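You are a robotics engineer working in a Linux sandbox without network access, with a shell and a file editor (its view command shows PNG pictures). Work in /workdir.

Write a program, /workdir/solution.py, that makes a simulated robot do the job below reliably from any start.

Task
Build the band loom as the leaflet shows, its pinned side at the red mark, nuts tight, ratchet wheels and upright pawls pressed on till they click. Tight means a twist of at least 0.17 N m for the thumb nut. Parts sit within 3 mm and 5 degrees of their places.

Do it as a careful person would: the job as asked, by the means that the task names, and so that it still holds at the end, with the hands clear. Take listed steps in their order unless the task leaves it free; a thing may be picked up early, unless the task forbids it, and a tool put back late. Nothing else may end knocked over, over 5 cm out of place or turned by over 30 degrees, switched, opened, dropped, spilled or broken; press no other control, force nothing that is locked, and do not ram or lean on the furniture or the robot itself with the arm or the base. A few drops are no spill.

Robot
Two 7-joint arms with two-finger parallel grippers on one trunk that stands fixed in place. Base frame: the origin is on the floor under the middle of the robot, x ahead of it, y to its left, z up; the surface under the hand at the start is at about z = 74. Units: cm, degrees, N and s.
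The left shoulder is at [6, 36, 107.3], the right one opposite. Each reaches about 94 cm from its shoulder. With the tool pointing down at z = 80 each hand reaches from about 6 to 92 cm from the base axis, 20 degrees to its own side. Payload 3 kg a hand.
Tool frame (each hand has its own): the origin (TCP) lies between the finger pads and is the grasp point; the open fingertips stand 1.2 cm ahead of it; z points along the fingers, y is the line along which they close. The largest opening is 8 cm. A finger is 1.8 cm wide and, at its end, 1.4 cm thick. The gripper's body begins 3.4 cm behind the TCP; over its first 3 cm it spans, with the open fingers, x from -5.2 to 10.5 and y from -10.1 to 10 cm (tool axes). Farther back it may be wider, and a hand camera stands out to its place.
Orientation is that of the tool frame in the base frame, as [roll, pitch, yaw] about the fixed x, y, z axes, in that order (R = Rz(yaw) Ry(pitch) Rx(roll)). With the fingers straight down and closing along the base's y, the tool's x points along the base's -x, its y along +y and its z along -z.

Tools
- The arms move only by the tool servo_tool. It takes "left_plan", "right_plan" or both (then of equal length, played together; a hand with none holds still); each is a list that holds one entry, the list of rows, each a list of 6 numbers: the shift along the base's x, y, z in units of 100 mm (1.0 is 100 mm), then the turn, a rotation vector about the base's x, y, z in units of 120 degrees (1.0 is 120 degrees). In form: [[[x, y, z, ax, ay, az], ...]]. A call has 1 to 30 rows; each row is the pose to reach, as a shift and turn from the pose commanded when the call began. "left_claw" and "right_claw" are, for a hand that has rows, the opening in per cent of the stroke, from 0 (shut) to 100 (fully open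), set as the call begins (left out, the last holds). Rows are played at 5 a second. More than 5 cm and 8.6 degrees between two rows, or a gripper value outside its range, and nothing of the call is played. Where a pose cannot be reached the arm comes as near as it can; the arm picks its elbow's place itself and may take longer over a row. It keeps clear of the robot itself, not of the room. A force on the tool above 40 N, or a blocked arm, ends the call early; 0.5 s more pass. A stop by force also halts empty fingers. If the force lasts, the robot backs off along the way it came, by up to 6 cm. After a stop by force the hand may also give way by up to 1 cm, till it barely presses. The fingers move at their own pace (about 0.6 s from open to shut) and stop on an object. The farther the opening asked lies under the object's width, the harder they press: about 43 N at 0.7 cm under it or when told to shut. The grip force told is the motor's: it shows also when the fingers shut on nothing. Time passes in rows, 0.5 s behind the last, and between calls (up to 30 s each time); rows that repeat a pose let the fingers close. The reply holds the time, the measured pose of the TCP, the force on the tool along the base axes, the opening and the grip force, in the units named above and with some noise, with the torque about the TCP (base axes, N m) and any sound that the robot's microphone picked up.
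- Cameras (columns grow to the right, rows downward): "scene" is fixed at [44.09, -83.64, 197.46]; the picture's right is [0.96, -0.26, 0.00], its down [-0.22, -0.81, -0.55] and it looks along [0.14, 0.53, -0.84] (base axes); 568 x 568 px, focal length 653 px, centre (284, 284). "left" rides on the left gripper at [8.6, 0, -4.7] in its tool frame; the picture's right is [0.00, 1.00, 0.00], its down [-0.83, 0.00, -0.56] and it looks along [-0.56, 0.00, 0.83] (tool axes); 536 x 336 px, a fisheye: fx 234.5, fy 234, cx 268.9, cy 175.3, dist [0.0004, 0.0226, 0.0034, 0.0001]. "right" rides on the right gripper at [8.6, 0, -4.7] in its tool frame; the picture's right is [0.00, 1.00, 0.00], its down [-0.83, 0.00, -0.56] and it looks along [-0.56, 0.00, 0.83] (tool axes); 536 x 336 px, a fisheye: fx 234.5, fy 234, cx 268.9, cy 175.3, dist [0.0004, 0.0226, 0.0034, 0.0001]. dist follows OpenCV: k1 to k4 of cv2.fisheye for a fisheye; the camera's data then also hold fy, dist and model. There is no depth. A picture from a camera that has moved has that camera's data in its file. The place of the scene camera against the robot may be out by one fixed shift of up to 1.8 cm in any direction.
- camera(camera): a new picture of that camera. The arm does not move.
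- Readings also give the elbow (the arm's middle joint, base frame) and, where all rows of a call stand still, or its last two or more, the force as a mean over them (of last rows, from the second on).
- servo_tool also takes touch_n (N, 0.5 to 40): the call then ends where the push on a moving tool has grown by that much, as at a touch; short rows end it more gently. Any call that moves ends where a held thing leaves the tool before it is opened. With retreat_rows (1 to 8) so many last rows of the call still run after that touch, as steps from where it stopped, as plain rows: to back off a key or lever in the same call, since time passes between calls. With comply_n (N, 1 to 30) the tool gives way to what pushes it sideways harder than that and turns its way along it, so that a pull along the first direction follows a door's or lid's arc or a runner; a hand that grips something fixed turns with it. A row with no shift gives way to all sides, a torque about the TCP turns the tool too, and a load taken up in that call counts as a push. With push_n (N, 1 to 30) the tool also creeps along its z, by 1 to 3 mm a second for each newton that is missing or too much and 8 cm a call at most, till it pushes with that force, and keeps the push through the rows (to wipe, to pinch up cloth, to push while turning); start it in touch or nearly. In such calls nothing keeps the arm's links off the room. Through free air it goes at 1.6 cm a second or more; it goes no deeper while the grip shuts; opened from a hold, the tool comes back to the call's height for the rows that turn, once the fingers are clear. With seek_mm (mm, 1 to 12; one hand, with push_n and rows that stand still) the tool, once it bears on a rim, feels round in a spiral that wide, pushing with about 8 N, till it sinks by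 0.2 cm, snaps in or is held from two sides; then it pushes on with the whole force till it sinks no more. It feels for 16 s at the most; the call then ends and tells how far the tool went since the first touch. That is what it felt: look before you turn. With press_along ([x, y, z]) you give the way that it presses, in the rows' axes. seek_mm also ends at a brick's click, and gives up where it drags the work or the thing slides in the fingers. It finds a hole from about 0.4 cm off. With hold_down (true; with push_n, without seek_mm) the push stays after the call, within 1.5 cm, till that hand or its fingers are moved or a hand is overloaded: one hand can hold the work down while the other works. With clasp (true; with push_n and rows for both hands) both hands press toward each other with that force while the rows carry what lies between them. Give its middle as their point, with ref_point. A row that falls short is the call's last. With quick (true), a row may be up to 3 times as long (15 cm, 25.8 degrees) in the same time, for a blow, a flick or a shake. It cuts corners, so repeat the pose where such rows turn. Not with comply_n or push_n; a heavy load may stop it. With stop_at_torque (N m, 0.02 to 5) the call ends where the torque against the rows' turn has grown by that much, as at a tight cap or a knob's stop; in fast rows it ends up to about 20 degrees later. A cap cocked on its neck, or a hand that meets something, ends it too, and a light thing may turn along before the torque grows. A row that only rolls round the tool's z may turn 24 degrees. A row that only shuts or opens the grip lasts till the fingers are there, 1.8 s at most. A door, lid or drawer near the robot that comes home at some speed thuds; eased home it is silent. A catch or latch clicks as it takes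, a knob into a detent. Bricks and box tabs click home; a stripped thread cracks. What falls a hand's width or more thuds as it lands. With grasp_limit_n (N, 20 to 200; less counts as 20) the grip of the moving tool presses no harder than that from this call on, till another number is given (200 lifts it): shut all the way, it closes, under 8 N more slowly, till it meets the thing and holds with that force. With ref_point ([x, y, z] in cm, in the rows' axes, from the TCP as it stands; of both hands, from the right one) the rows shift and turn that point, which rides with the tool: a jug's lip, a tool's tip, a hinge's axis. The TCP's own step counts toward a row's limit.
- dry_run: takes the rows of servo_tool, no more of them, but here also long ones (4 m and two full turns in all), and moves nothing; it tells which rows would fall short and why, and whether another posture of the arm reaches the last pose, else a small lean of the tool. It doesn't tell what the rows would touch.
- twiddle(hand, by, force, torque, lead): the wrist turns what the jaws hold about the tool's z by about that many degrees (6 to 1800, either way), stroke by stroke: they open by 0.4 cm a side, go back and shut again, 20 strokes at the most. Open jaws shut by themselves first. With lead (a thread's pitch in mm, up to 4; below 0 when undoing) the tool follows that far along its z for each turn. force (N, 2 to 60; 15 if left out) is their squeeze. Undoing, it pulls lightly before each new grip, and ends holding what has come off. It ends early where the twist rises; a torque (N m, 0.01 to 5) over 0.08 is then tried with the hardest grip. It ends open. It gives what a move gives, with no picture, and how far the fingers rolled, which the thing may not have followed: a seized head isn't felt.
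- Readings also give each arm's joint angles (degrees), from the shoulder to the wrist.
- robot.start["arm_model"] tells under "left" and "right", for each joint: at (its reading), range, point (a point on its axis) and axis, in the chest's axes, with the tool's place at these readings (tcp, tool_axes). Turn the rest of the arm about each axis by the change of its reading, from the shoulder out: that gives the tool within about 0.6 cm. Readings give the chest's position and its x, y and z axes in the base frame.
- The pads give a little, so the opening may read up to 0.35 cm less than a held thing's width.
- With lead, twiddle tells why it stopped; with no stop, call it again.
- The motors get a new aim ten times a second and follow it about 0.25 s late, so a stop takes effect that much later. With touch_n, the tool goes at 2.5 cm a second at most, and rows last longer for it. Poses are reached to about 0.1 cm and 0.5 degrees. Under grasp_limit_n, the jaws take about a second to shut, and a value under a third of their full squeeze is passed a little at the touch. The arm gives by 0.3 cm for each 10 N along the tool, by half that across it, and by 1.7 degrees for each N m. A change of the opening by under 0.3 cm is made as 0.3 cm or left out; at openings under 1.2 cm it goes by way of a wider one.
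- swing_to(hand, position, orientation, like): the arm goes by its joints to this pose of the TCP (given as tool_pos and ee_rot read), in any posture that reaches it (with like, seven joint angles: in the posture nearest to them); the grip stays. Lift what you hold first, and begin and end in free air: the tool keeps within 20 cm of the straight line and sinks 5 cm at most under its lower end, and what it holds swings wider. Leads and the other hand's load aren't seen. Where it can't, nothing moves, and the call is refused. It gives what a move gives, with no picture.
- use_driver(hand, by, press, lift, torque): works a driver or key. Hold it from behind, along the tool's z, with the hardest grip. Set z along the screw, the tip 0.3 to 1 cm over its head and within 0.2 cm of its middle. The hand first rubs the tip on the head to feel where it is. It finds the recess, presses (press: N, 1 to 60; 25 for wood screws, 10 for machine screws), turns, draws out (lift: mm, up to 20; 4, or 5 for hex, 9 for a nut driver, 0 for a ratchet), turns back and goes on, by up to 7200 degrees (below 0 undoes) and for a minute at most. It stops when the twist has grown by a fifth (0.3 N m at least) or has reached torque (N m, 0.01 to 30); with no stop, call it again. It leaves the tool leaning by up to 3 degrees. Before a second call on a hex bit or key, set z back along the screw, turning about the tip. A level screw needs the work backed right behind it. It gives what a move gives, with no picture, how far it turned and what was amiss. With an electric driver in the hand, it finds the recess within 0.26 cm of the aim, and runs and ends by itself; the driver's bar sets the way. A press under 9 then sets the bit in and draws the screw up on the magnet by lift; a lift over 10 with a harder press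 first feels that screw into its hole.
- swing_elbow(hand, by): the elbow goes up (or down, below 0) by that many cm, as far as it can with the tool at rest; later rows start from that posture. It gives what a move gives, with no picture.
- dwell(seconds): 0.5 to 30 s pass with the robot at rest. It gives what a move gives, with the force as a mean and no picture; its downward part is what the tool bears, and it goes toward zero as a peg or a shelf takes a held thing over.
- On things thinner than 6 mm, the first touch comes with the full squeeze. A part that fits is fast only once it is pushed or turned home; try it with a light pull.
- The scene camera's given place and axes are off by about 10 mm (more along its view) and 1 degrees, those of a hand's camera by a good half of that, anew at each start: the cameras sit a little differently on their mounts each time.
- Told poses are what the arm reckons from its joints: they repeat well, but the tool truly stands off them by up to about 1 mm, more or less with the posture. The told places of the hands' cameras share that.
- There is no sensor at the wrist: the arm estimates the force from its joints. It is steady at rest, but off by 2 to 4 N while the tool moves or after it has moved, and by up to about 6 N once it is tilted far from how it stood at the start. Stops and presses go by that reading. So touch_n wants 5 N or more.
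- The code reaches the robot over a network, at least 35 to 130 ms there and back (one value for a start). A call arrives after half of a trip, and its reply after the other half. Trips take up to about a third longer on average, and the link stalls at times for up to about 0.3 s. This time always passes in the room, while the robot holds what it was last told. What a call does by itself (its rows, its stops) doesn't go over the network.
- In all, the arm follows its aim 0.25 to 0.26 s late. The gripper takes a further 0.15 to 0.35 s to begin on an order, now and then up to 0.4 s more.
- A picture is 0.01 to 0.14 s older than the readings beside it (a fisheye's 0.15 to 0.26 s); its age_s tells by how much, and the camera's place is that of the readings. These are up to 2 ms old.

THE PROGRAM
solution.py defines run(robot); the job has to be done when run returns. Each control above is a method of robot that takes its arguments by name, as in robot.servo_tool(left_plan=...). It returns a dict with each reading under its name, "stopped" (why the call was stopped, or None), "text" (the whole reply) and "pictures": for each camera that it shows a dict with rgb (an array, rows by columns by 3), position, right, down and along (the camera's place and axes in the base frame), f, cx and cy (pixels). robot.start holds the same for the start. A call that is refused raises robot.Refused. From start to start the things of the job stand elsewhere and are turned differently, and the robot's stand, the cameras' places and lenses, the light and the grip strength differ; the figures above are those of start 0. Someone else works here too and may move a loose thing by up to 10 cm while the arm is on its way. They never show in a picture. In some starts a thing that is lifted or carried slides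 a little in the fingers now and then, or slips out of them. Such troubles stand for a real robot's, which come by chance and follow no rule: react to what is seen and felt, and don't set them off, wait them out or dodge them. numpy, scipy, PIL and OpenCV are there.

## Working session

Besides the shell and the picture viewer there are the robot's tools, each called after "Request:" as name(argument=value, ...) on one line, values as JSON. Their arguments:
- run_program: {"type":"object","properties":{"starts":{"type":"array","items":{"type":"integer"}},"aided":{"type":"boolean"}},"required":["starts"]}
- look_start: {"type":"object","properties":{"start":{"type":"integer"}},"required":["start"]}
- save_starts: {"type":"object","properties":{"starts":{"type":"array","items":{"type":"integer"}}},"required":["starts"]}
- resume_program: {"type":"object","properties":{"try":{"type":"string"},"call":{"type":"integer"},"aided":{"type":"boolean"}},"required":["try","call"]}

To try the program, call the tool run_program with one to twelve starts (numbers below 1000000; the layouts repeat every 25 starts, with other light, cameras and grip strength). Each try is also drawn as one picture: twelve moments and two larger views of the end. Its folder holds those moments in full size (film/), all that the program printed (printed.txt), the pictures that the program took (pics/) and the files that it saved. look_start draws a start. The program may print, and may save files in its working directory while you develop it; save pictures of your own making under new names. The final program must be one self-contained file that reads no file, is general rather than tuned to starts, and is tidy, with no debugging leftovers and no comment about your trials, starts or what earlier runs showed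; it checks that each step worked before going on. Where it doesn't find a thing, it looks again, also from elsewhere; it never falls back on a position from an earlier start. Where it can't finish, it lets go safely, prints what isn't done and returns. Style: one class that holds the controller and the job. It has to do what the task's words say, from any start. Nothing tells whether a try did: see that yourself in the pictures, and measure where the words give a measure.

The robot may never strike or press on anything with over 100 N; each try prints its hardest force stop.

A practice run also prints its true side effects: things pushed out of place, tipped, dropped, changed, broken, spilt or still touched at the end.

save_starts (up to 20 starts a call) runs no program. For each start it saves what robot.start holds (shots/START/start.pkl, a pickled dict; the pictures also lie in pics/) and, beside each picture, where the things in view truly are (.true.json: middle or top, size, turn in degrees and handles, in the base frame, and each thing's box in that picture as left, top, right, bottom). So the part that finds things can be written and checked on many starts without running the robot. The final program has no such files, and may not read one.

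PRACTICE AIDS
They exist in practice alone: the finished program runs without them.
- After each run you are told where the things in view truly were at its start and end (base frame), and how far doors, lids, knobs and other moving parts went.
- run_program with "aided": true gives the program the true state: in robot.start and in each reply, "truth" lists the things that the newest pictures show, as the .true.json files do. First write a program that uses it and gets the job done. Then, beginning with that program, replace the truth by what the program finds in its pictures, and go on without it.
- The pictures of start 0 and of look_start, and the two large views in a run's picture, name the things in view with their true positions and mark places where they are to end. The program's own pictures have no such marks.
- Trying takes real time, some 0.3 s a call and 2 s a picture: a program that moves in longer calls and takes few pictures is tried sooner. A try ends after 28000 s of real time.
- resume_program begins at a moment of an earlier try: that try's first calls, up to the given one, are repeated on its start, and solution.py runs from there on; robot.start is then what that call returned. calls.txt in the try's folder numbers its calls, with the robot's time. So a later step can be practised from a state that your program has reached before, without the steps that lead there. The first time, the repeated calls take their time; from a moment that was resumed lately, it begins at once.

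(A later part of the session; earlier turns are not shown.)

View /workdir/v/a.png

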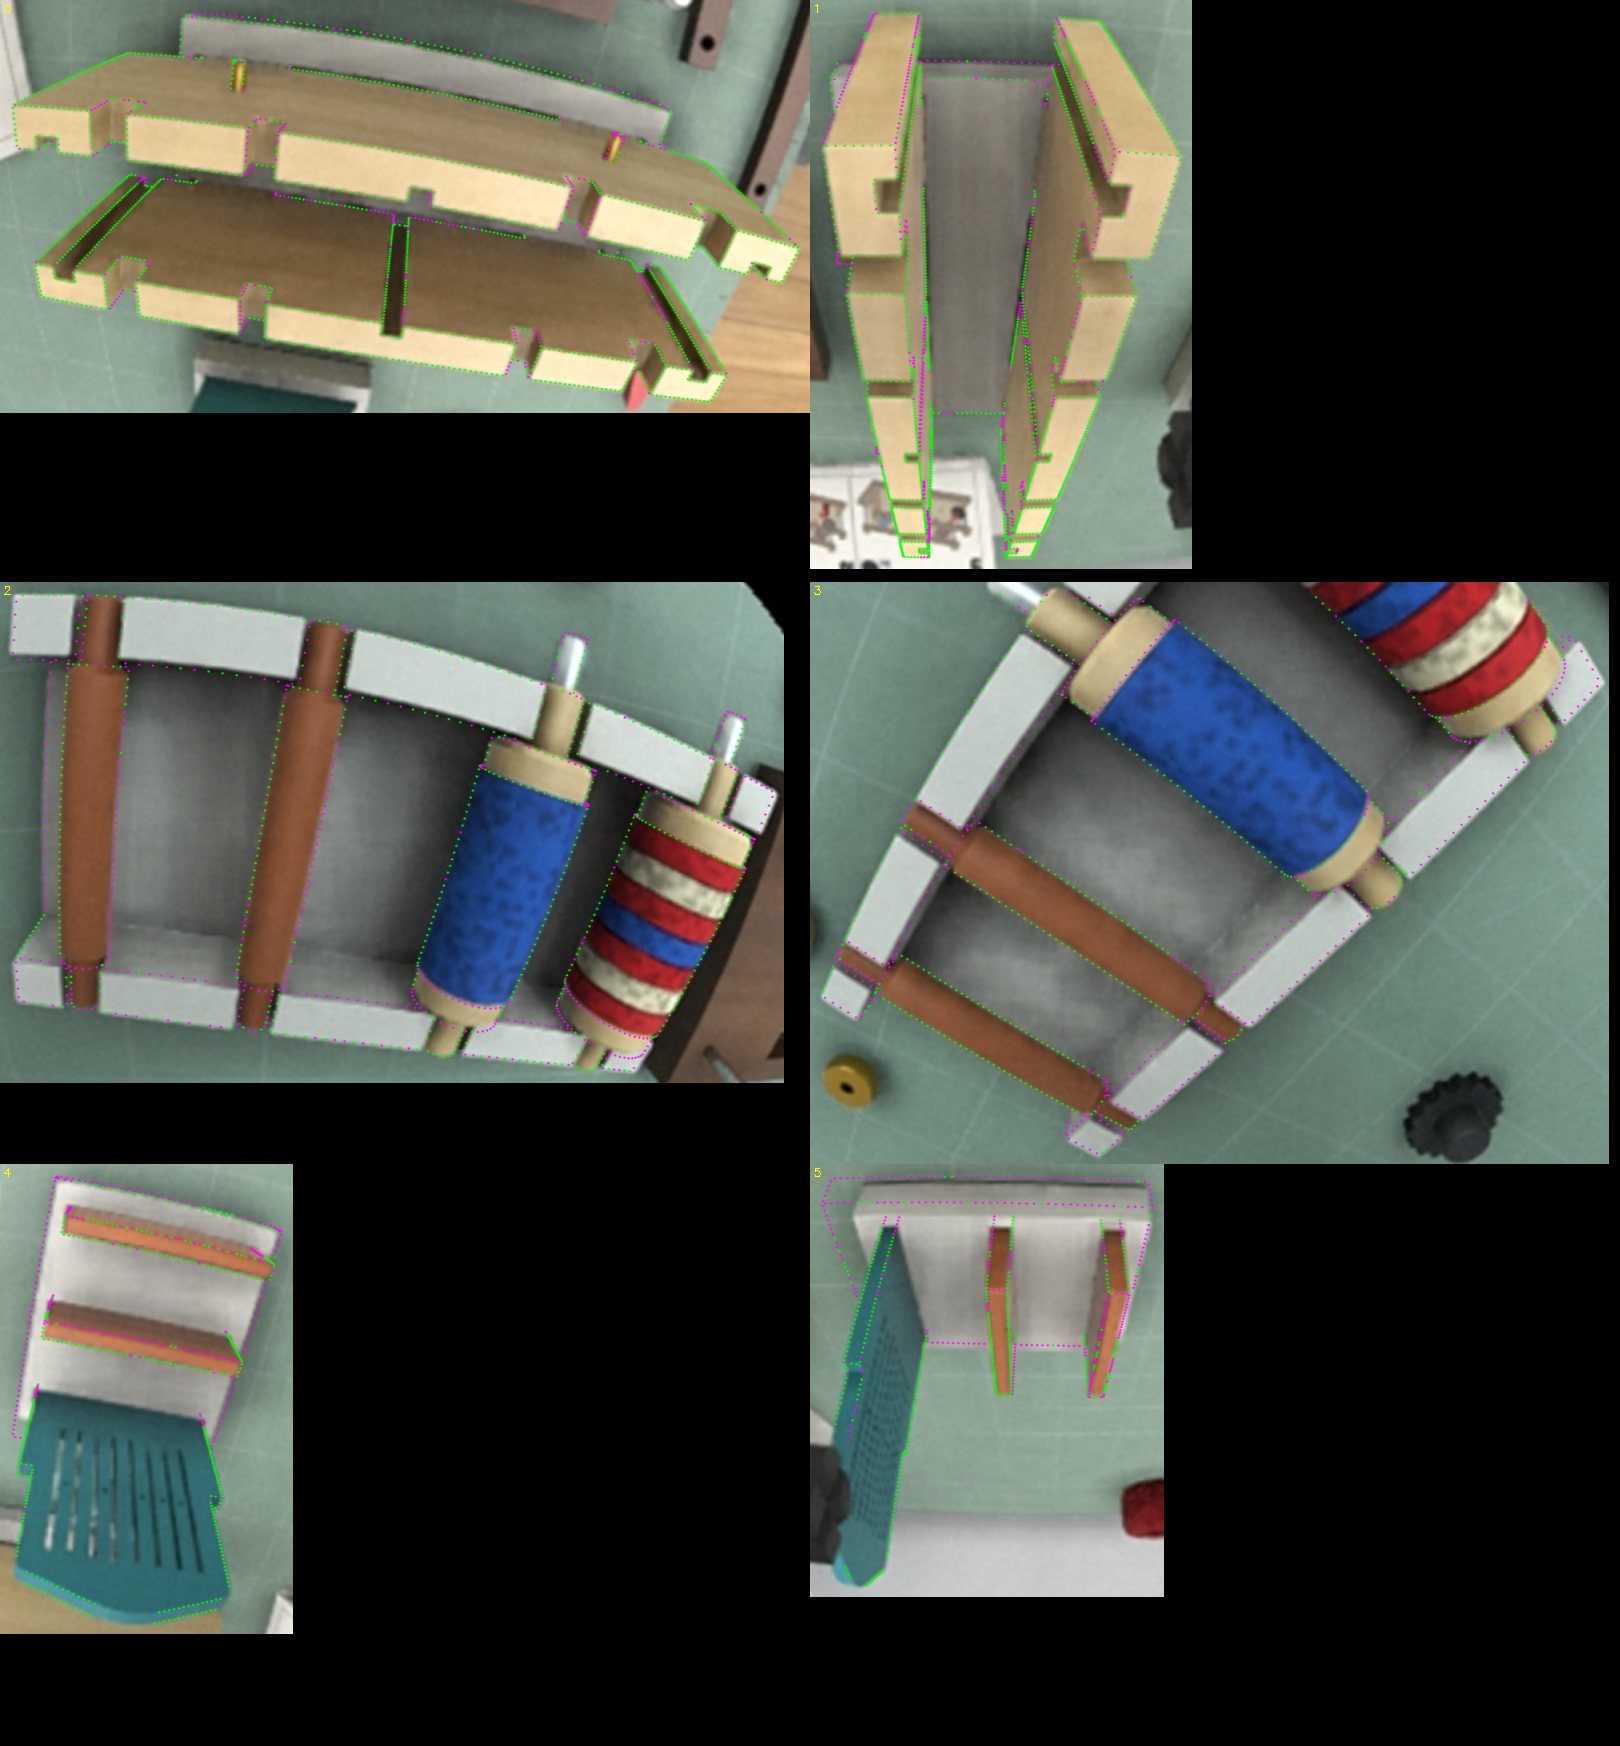

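```bash
cd /workdir; ls; ls src runs; wc -l src/*.py; cat src/a_geometry.py src/b_shapes.py
```

```text
ba.py
dev.py
e1.py
e2.py
e3.py
e4.py
geo.py
he0.pkl
mont.py
mount0.pkl
ortho.py
pics
rect.py
runs
shots
solution.py
src
start0
t1.py
t2.py
t3.py
tab.py
v
xlib.py
runs:
003_start0
004_start0
005_start0
006_start0

src:
a_geometry.py
b_shapes.py
c_camera.py
d_fit.py
   85 src/a_geometry.py
  226 src/b_shapes.py
   52 src/c_camera.py
  121 src/d_fit.py
  484 total
"""Builds the band loom of the leaflet with a two-armed robot.

Lengths are cm, forces N, angles degrees. A pose is a 4 x 4 matrix. The loom's frame lies on the
table under the middle of the base: u runs along it, v across it away from the red mark, w up.
"""
from types import SimpleNamespace as Record

import cv2
import numpy as np
from scipy.spatial import cKDTree
from scipy.spatial.transform import Rotation

HANDS = ("left", "right")
OTHER = {"left": "right", "right": "left"}
TABLE = 74.0
UP = np.array([0.0, 0.0, 1.0])


# ---------------------------------------------------------------- poses

def shift(x=0.0, y=0.0, z=0.0):
    pose = np.eye(4)
    pose[:3, 3] = x, y, z
    return pose


def turn(x=0.0, y=0.0, z=0.0):
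    """The pose of a rotation vector."""
    pose = np.eye(4)
    pose[:3, :3] = cv2.Rodrigues(np.radians([float(x), float(y), float(z)]))[0]
    return pose


def nudge(step):
    """The pose of a shift and a rotation vector, given as six numbers."""
    return shift(*step[:3]) @ turn(*step[3:6])


def inverse(pose):
    back = np.eye(4)
    back[:3, :3] = pose[:3, :3].T
    back[:3, 3] = -pose[:3, :3].T @ pose[:3, 3]
    return back


def carry(pose, points):
    return np.asarray(points, float) @ pose[:3, :3].T + pose[:3, 3]


def gap(start, end):
    """The shift and the rotation vector, in the outer axes, that lead from one pose to another."""
    spin = Rotation.from_matrix(end[:3, :3] @ start[:3, :3].T).as_rotvec(degrees=True)
    return np.concatenate([end[:3, 3] - start[:3, 3], spin])


def moved(pose, step):
    """The pose after a shift and a turn about its own origin, both in the outer axes."""
    out = pose.copy()
    out[:3, 3] += step[:3]
    if len(step) > 3:
        out[:3, :3] = turn(*step[3:])[:3, :3] @ pose[:3, :3]
    return out


def heading(pose):
    return np.degrees(np.arctan2(pose[1, 0], pose[0, 0]))


def wrap(angle, period=360.0):
    return (angle + period / 2) % period - period / 2


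def unit(vectors):
    vectors = np.asarray(vectors, float)
    return vectors / np.maximum(np.linalg.norm(vectors, axis=-1, keepdims=True), 1e-9)


def lying(x, y, yaw, z=TABLE):
    return shift(x, y, z) @ turn(z=yaw)


def pointing_down(point, yaw=0.0, lean=0.0):
    """A tool pose. At yaw 0 its camera is on the robot's side; a lean tips the fingers away from the camera."""
    return shift(*point) @ turn(z=yaw) @ turn(y=180 - lean)


# ---------------------------------------------------------------- shapes

def block(u, v, w, stuff, axis=-1):
    """A box or, with an axis, the cylinder that fills it. A single number is a half width."""
    spans = [(-s, s) if np.isscalar(s) else sorted(s) for s in (u, v, w)]
    return np.array([s[0] for s in spans]), np.array([s[1] for s in spans]), axis, stuff


def around(middle, half):
    return middle - half, middle + half


def between(end, cuts):
    """The stretches of -end .. end that lie between the cuts."""
    marks = [-end] + [m for cut in sorted(cuts) for m in cut] + [end]
    return list(zip(marks[::2], marks[1::2]))


def depth_in(shape, points):
    """How far points lie outside each solid of a shape (below 0: inside); points by solids."""
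    off = points[:, None, :] - shape.middle
    out = np.abs(off) - shape.half
    for k in np.flatnonzero(shape.axis >= 0):
        a, b = (shape.axis[k] + 1) % 3, (shape.axis[k] + 2) % 3
        out[:, k, a] = np.hypot(off[:, k, a], off[:, k, b]) - shape.half[k, a]
        out[:, k, b] = -9.0
    return np.linalg.norm(np.maximum(out, 0), axis=2) + np.minimum(out.max(axis=2), 0)


def ray_hits(shape, start, way, grow=0.0):
    """Where rays enter each solid of a shape, in lengths of their way (inf: a miss); rays by solids."""
    way = np.where(np.abs(way) < 1e-9, 1e-9, way)
    half = shape.half + grow
    near = np.empty((len(way), len(half)))
    far = np.empty_like(near)
    for a in range(3):
        centre = (shape.middle[:, a] - start[..., a, None]) / way[:, a, None]
        width = half[:, a] / np.abs(way[:, a, None])
        near = centre - width if a == 0 else np.maximum(near, centre - width)
        far = centre + width if a == 0 else np.minimum(far, centre + width)
    for k in np.flatnonzero(shape.axis >= 0):
        ab = [(shape.axis[k] + 1) % 3, (shape.axis[k] + 2) % 3]
        flat, off = way[:, ab], shape.middle[k, ab] - start[..., ab]
        square = (flat ** 2).sum(1)
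        centre = (flat * off).sum(1) / square
        room = half[k, ab[0]] ** 2 - (off ** 2).sum(-1) + centre ** 2 * square
        width = np.sqrt(np.maximum(room, 0) / square)
        near[:, k] = np.where(room > 0, np.maximum(near[:, k], centre - width), np.inf)
        far[:, k] = np.minimum(far[:, k], centre + width)
    return np.where((near < far) & (far > 0), near, np.inf)


def steps(low, high, pitch):
    count = max(1, int(round((high - low) / pitch)))
    return low + (np.arange(count) + 0.5) * (high - low) / count


def rim(middle, radius, axis, side, pitch, sign=1, arc=(0, 360)):
    """Edge samples round a circle: point, tangent and the outward normals of the two faces that meet there."""
    a, b, c = np.eye(3)[[(axis + 1) % 3, (axis + 2) % 3, axis]]
    angle = steps(*np.radians(arc), min(pitch / radius, 0.5))[:, None]
    out = np.cos(angle) * a + np.sin(angle) * b
    return np.stack([middle + radius * out, np.cross(c, out), sign * out, np.tile(side * c, (len(out), 1))], 1)


def line(start, end, first, second, pitch):
    """Edge samples along a straight edge, in the form that rim gives."""
    start, end = np.array(start, float), np.array(end, float)
    share = steps(0, 1, pitch / np.linalg.norm(end - start))[:, None]
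    rest = [np.tile(unit(v), (len(share), 1)) for v in (end - start, first, second)]
    return np.stack([start + share * (end - start)] + rest, 1)


def make_shape(solids, extra=(), pitch=0.2, plain=()):
    """Joins solids to a shape and samples its edges. Solids listed in plain only fill space."""
    low, high, axis, stuff = (np.array(column) for column in zip(*solids))
    shape = Record(middle=(low + high) / 2, half=(high - low) / 2, axis=axis, stuff=stuff, pitch=pitch,
                   low=low.min(0), high=high.max(0))
    shape.round = [k for k in np.flatnonzero(axis >= 0) if k not in plain]
    edges = list(extra)
    for k in set(range(len(solids))) - set(plain):
        if axis[k] >= 0:
            found = [rim(shape.middle[k] + side * shape.half[k] * np.eye(3)[axis[k]],
                         shape.half[k, (axis[k] + 1) % 3], axis[k], side, pitch) for side in (-1, 1)]
        else:
            found = []
            for a in range(3):
                along, b, c = np.eye(3)[[a, (a + 1) % 3, (a + 2) % 3]]
                for first, second in ((b, c), (b, -c), (-b, c), (-b, -c)):
                    corner = shape.middle[k] + shape.half[k] * (first + second)
                    found.append(line(corner - shape.half[k] * along, corner + shape.half[k] * along,
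                                      first, second, pitch))
        found = np.concatenate(found)
        covered = sum(depth_in(shape, found[:, 0] + 0.004 * (i * found[:, 2] + j * found[:, 3])).min(1) < 0
                      for i, j in ((1, 1), (1, -1), (-1, 1)))
        edges.append(found[covered == 0])
    shape.edges = np.concatenate(edges) if edges else np.zeros((0, 4, 3))
    return shape


SLAB, ROW, STUD_U, STUD_TOP = 2.0, 4.75, 15.0, 13.0
PANEL_TOP = SLAB + 8.5
RAIL_TOP = PANEL_TOP + 1.2
BOARD_U, BEAM_U, ROLLER_U, PIN_U = 12.2, 9.8, 4.8, 6.8
BEAM_W, ROLLER_W, PIN_W = PANEL_TOP - 0.8, PANEL_TOP - 0.6, PANEL_TOP - 3.8
STUDS = [(u, v) for v in (ROW, -ROW) for u in (-STUD_U, STUD_U)]


def base_shape():
    rows, holes = [around(v, 0.8) for v in (-ROW, ROW)], [around(u, 2.05) for u in (-8, 8)]
    solids = [block(16.5, v, (0.2, SLAB), "brown") for v in between(7, rows)]
    solids += [block(u, v, (0.2, SLAB), "brown") for u in between(16.5, holes) for v in rows]
    solids += [block(5, (-7.03, -6.02), (0.2, SLAB + 0.03), "red")]
    for u, v in STUDS:
        solids += [block(around(u, 0.28), around(v, 0.28), (SLAB, STUD_TOP - 1.3), "dull", 2),
                   block(around(u, 0.26), around(v, 0.26), (STUD_TOP - 1.3, STUD_TOP), "steel", 2)]
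    return make_shape(solids, pitch=0.3)


def panel_shape(pinned):
    grooves = [around(-BOARD_U, 0.45), around(0, 0.35), around(BOARD_U, 0.45)]
    notches = {around(s * u, half): depth for s in (-1, 1) for u, half, depth in ((BEAM_U, 0.65, 1.4), (ROLLER_U, 0.45, 1.0))}
    solids = [block(u, 0.75, (0, 8.5), "pale") for u in between(13.5, grooves + list(notches))]
    solids += [block(u, (-0.75, 0.25), (0, 8.5), "pale") for u in grooves]
    solids += [block(u, 0.75, (0, 8.5 - depth), "pale") for u, depth in notches.items()]
    solids += [block(around(u, 2), 0.75, (-1.4, 0), "pale") for u in (-8, 8)]
    if pinned:
        solids += [block(around(u, 0.2), (-1.85, -0.75), around(PIN_W - SLAB, 0.2), "brass", 1) for u in (-PIN_U, PIN_U)]
    return make_shape(solids)


def heddle_shape():
    solids = [block(0.3, 4.45, (0, 8.3), "teal"), block(0.3, 3.85, (8.3, 14.1), "teal"),
              block(0.3, 2.2, (14.1, 14.9), "teal"), block(0.3, 0.8, (14.9, 15.5), "teal")]
    extra = []
    for u in (-0.3, 0.3):
        for side in (-1, 1):
            extra += [line((u, side * 3.85, 8.5), (u, side * 3.85, 13.8), (u, 0, 0), (0, side, 0), 0.2),
                      line((u, side * 3.5, 14.35), (u, side * 1.0, 15.4), (u, 0, 0), (0, side * 0.42, 1), 0.2)]
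    return make_shape(solids, extra, plain=(1, 2, 3))


def beam_shape(radius, bands):
    solids = [block(radius, v, radius, stuff, 1) for v, stuff in bands]
    solids += [block(radius - 0.1, 3.9, radius - 0.1, "pale", 1), block(0.6, 5.5, 0.6, "pale", 1),
               block(0.3, (-7.0, -5.5), 0.3, "steel", 1)]
    return make_shape(solids)


def rail_shape():
    holes = [rim(np.array([u, 0, w]), 0.35, 2, side, 0.15, -1) for u in (-STUD_U, STUD_U) for w, side in ((0, -1), (1.2, 1))]
    return make_shape([block(16.2, 0.75, (0, 1.2), "brown")], holes)


def nut_shape():
    holes = [rim(np.array([0, 0, w]), 0.27, 2, side, 0.12, -1) for w, side in ((0, -1), (1.0, 1))]
    return make_shape([block(1.2, 1.2, (0, 1.0), "brass", 2)], holes, 0.12)


def wheel_shape():
    return make_shape([block(2.3, 2.3, (0, 0.8), "black", 2), block(1.1, 1.1, (0.8, 2.3), "black", 2)], pitch=0.15)


def pawl_shape():
    wide, narrow, length = 0.9, 0.4, 3.2
    slope = np.degrees(np.arcsin((wide - narrow) / length))
    solids = [block(around(length * s, wide + (narrow - wide) * s), wide + (narrow - wide) * s, (0, 1.2), "red", 2)
              for s in np.linspace(0, 1, 8)]
    extra = []
    for w, side in ((0, -1), (1.2, 1)):
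        extra += [rim(np.array([0, 0, w]), wide, 2, side, 0.12, arc=(90 - slope, 270 + slope)),
                  rim(np.array([length, 0, w]), narrow, 2, side, 0.12, arc=(slope - 90, 90 - slope)),
                  rim(np.array([0, 0, w]), 0.22, 2, side, 0.12, -1)]
        for s in (-1, 1):
            out = np.array([np.sin(np.radians(slope)), s * np.cos(np.radians(slope)), 0])
            extra.append(line((0, 0, w) + wide * out, (length, 0, w) + narrow * out, out, (0, 0, side), 0.12))
    shape = make_shape(solids, extra, 0.12, plain=range(8))
    shape.round = [0, 7]
    return shape


def cradle_shape():
    notches = [around(u, half) for u, half in ((-8.3, 0.7), (-2.3, 0.7), (3.7, 0.5), (8.7, 0.5))]
    solids = [block(10.7, 5.5, (0, 0.4), "grey")]
    for v in (around(-ROW, 0.75), around(ROW, 0.75)):
        solids += [block(10.7, v, (0.4, 2.4), "grey")] + [block(u, v, (2.4, 3.3), "grey") for u in between(10.7, notches)]
    return make_shape(solids, pitch=0.3)


def make_shapes():
    stripes = zip(np.linspace(-3, 3, 8), np.linspace(-3, 3, 8)[1:], "red pale red blue red pale red".split())
    return {"base": base_shape(), "pinned": panel_shape(True), "plain": panel_shape(False),
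            "board": make_shape([block(0.4, 4.45, (0, 5), "orange")]), "heddle": heddle_shape(),
            "roller": make_shape([block(0.7, 3.9, 0.7, "orange", 1), block(0.4, 5.5, 0.4, "orange", 1)]),
            "warp": beam_shape(1.9, [((a, b), stuff) for a, b, stuff in stripes]),
            "cloth": beam_shape(1.5, [(3.0, "blue")]), "rail": rail_shape(), "nut": nut_shape(),
            "wheel": wheel_shape(), "pawl": pawl_shape(), "cradle": cradle_shape(),
            "panel rack": make_shape([block(11, 5.5, (0, 1.6), "grey")], pitch=0.3),
            "board rack": make_shape([block(7, 5.5, (0, 1.6), "grey")], pitch=0.3)}


def hand_shape(width):
    """The gripper in its tool frame, with the fingers this far apart; the first six solids are the fingers."""
    solids = []
    for side in (-1, 1):
        inner = side * width / 2
        solids += [block(0.9, (inner, inner + side * 1.45), (-0.7, 1.2), "hand"),
                   block(1.0, (inner + side * 0.6, inner + side * 2.2), (-2.0, -0.7), "hand"),
                   block(1.1, (inner + side * 0.6, inner + side * 2.7), (-3.4, -2.0), "hand")]
    solids += [block(2.0, 10.1, (-4.6, -3.4), "hand"), block(2.5, 10.3, (-6.5, -4.6), "hand"),
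               block(3.2, 10.3, (-11.5, -6.5), "hand"), block((-5.3, -2.0), 1.7, (-8.4, -4.3), "hand"),
               block((7.2, 11.2), 1.7, (-8.4, -4.4), "hand"), block((2.5, 7.2), 0.8, (-10.0, -6.5), "hand"),
               block(4.6, (-4.6, 9.6), (-17.0, -11.5), "hand"), block(5.5, 5.5, (-27.0, -17.0), "hand", 2)]
    return make_shape(solids, plain=range(len(solids)))


def finger_shade(width):
    """What hides things from the hand's own camera."""
    solids = [block(2.2, 10.1, (-6.0, -3.2), "hand")]
    for side in (-1, 1):
        inner = side * width / 2
        solids += [block(0.9, (inner, inner + side * 1.45), (-0.8, 1.2), "hand"),
                   block(1.1, (inner + side * 0.4, inner + side * 2.7), (-3.4, -0.7), "hand")]
    return make_shape(solids, plain=range(len(solids)))
```

```bash
cd /workdir; cat src/c_camera.py src/d_fit.py; cat dev.py
```

```text
# ---------------------------------------------------------------- cameras

def to_pixels(view, local):
    """The pixels of points given in the camera's own axes."""
    if view.dist is None:
        scale = 1 / np.maximum(local[..., 2], 1e-3)
    else:
        across = np.maximum(np.hypot(local[..., 0], local[..., 1]), 1e-9)
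        angle = np.arctan2(across, local[..., 2])
        scale = angle * np.polyval(np.append(view.dist[::-1], 1), angle ** 2) / across
    return local[..., :2] * scale[..., None] * view.focus + view.centre


def to_rays(view, pixels):
    """Unit rays, in the camera's own axes, through pixels."""
    flat = (np.asarray(pixels, float) - view.centre) / view.focus
    if view.dist is None:
        return unit(np.concatenate([flat, np.ones(flat.shape[:-1] + (1,))], -1))
    bent = np.maximum(np.linalg.norm(flat, axis=-1, keepdims=True), 1e-9)
    angle = bent
    for _ in range(6):
        angle = bent / np.polyval(np.append(view.dist[::-1], 1), angle ** 2)
    return np.concatenate([flat / bent * np.sin(angle), np.cos(angle)], -1)


def eye(view):
    """The pose of the camera that took a view."""
    return view.tool @ view.mount.pose


def project(view, points):
    return to_pixels(view, carry(inverse(eye(view)), points))


def on_level(view, pixels, height):
    """Where the rays through pixels meet a level plane."""
    camera = eye(view)
    way = to_rays(view, pixels) @ camera[:3, :3].T
    return camera[:3, 3] + way * ((height - camera[2, 3]) / np.minimum(way[..., 2:], -1e-3))


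def sample(image, pixels, border=cv2.BORDER_REPLICATE):
    pixels = pixels.astype(np.float32)
    return cv2.remap(image, pixels[..., 0], pixels[..., 1], cv2.INTER_LINEAR, borderMode=border)


def in_picture(view, pixels, margin=4):
    rows, columns = view.rgb.shape[:2]
    inside = ((pixels > margin) & (pixels < (columns - 1 - margin, rows - 1 - margin))).all(-1)
    return inside if view.dist is None else inside & (np.linalg.norm(pixels - view.centre, axis=-1) < 262 - margin)


# ---------------------------------------------------------------- fitting shapes to pictures

REACH_PX, STEP_PX = 14.0, 0.5
OFFSETS = np.arange(-REACH_PX, REACH_PX + STEP_PX / 2, STEP_PX)


def outline(shape, camera):
    """The edge samples of a shape that face a camera at this place in the shape's frame."""
    found = [shape.edges]
    for k in shape.round:
        along = np.eye(3)[shape.axis[k]]
        flat = (camera - shape.middle[k]) * (1 - along)
        radius, distance = shape.half[k] @ (1 - along) / 2, np.linalg.norm(flat)
        if distance > 1.2 * radius:
            for side in (-1, 1):
                out = flat * radius / distance ** 2 + side * np.cross(along, flat / distance) * np.sqrt(1 - (radius / distance) ** 2)
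                middle, half = shape.middle[k] + radius * out, shape.half[k] * along
                edge = line(middle - half, middle + half, flat, -flat, shape.pitch)
                edge[:, 2:] += 1e-3 * out
                found.append(edge[depth_in(shape, edge[:, 0] + 0.004 * out).min(1) > 0])
    edges = np.concatenate(found)
    return edges[(((camera - edges[:, :1]) * edges[:, 2:]).sum(2) > 0).any(1)]


def hidden(points, camera, things, own=None, grow=0.12):
    """Which points the things hide from a camera. A thing is a shape and its pose."""
    shut = np.zeros(len(points), bool)
    for k, (shape, pose) in enumerate(things):
        back = inverse(pose)
        start = carry(back, camera)
        way = carry(back, points) - start
        bounds = Record(middle=(shape.low + shape.high)[None] / 2, half=(shape.high - shape.low)[None] / 2, axis=np.array([-1]))
        near = np.flatnonzero(~shut & (ray_hits(bounds, start, way, grow)[:, 0] < 1))
        if len(near):
            hit = ray_hits(shape, start, way[near], -0.003 if k == own else grow).min(1)
            shut[near] = (1 - hit) * np.linalg.norm(way[near], axis=1) > (0.05 if k == own else 4 * grow)
    return shut


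def trace(view, things, which):
    """The visible edge samples of things[which] in a view, and how sharply the picture changes across each."""
    shape, pose = things[which]
    camera = eye(view)
    edges = outline(shape, carry(inverse(pose), camera[:3, 3]))
    to_camera = inverse(camera) @ pose
    pixels = to_pixels(view, carry(to_camera, edges[:, 0]))
    keep = in_picture(view, pixels)
    keep[keep] = ~hidden(carry(pose, edges[keep, 0]), camera[:3, 3], things, which)
    edges, pixels = edges[keep], pixels[keep]
    if len(edges) < 4:
        return None
    local = carry(to_camera, edges[:, 0])
    slopes = np.stack([to_pixels(view, local + 1e-3 * axis) - pixels for axis in np.eye(3)], 2) / 1e-3
    along = np.einsum("nij,nj->ni", slopes, edges[:, 1] @ to_camera[:3, :3].T)
    span = np.linalg.norm(along, axis=1) * shape.pitch
    along = unit(along)
    normal = along[:, ::-1] * (1, -1)
    outward = np.einsum("nij,nj->ni", slopes, edges[:, 2:].sum(1) @ to_camera[:3, :3].T)
    normal *= np.where((outward * normal).sum(1) < 0, -1, 1)[:, None]
    weight = np.clip(span / 3, 0.05, 1)
    first, second = cKDTree(pixels).query_pairs(5, output_type="ndarray").T
    apart = np.abs(((pixels[first] - pixels[second]) * normal[first]).sum(1))
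    crowded = (apart > 0.5) & (apart < 2.6) & (np.abs((normal[first] * normal[second]).sum(1)) > 0.96)
    weight[np.concatenate([first[crowded], second[crowded]])] *= 0.15
    spots = pixels[:, None] + OFFSETS[:, None] * normal[:, None]
    colour = sum(sample(view.image, spots + side * along[:, None]) for side in (-1, 0, 1)) / 3
    change = np.zeros(colour.shape[:2])
    change[:, 1:-1] = np.linalg.norm(colour[:, 2:] - colour[:, :-2], axis=2)
    pull = np.einsum("ni,nij->nj", normal, slopes)
    own = pull @ to_camera[:3, :3]
    return Record(pixels=pixels, normal=normal, weight=weight, change=change, colour=colour, edges=edges,
                  by_thing=np.hstack([own, np.radians(np.cross(edges[:, 0], own))]),
                  by_camera=-np.hstack([pull, np.radians(np.cross(local, pull))]))


def nearest_edge(change, expected, window):
    """For each sample the offset of the best edge near the expected one, and how clear that edge is."""
    peak = np.zeros_like(change)
    peak[:, 1:-1] = change[:, 1:-1] * (change[:, 1:-1] >= change[:, :-2]) * (change[:, 1:-1] > change[:, 2:])
    merit = np.sqrt(peak) * np.maximum(0, 1 - ((OFFSETS - expected[:, None]) / window) ** 2)
    rows, best = np.arange(len(change)), np.clip(merit.argmax(1), 2, len(OFFSETS) - 3)
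    before, top, after = (change[rows, best + k] for k in (-2, 0, 2))
    fine = np.clip((before - after) / np.minimum(before - 2 * top + after, -1e-6), -1, 1)
    return OFFSETS[best] + fine * STEP_PX, np.clip((top - 2.5) / 8, 0, 1) * (merit.max(1) > 0)


def search(change, weight, slope, spread, tries=1500):
    """The step of the unknowns, within about twice their spread, that lays the samples on the most edges."""
    chosen = np.random.default_rng(0).choice(len(weight), min(len(weight), 300), replace=False, p=weight / weight.sum())
    change, slope = np.sqrt(change[chosen]).astype(np.float32), slope[chosen] * spread
    chance = np.random.default_rng(1)
    best, rows = np.zeros((1, len(spread))), np.arange(len(chosen))
    reach = np.sqrt((slope ** 2).sum(1).mean())
    for scale in (1.0, 0.4, 0.15):
        blur = np.clip(0.3 * reach * scale, 0.3, 2.0) / STEP_PX
        smooth = cv2.GaussianBlur(change, (2 * int(2 * blur) + 3, 1), blur)
        smooth -= smooth.mean(1, keepdims=True)
        smooth[:, [0, -1]] = 0
        pool = np.vstack([best, best[chance.integers(len(best), size=tries)] + scale * chance.normal(size=(tries, len(spread)))])
        index = np.clip(np.rint((pool @ slope.T + REACH_PX) / STEP_PX).astype(int), 0, len(OFFSETS) - 1)
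        merit = smooth[rows, index].mean(1) - 0.004 * (pool ** 2).sum(1)
        best = pool[np.argsort(-merit)[:8]]
    return best[0] * spread


def settle(change, weight, slope, spread, offset, start, windows):
    """Robust least squares for a step of the unknowns. The prior lies at -offset with the given spread."""
    step = start
    for window in windows:
        found, clear = nearest_edge(change, slope @ step, window)
        for _ in range(3):
            miss = found - slope @ step
            trust = weight * clear / (1 + (miss / (0.25 * window)) ** 2) ** 2 / 0.8 ** 2
            normal = slope.T @ (slope * trust[:, None]) + np.diag(spread ** -2.0)
            step = np.linalg.solve(normal, slope.T @ (trust * found) - offset / spread ** 2)
    miss = found - slope @ step
    met = (np.abs(miss) < 1.0) * clear
    return Record(step=step, miss=miss, met=met, share=float(met @ weight / weight.sum()), support=float(met @ weight),
                  doubt=np.sqrt(np.diag(np.linalg.inv(normal))))

import glob, json, pickle, sys, os
import numpy as np, cv2
def lib(parts='abcd'):
    g={}
    src=''.join(open(f).read() for f in sorted(glob.glob('/workdir/src/*.py')) if os.path.basename(f)[0] in parts)
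    exec(compile(src,'lib','exec'),g); return g
```

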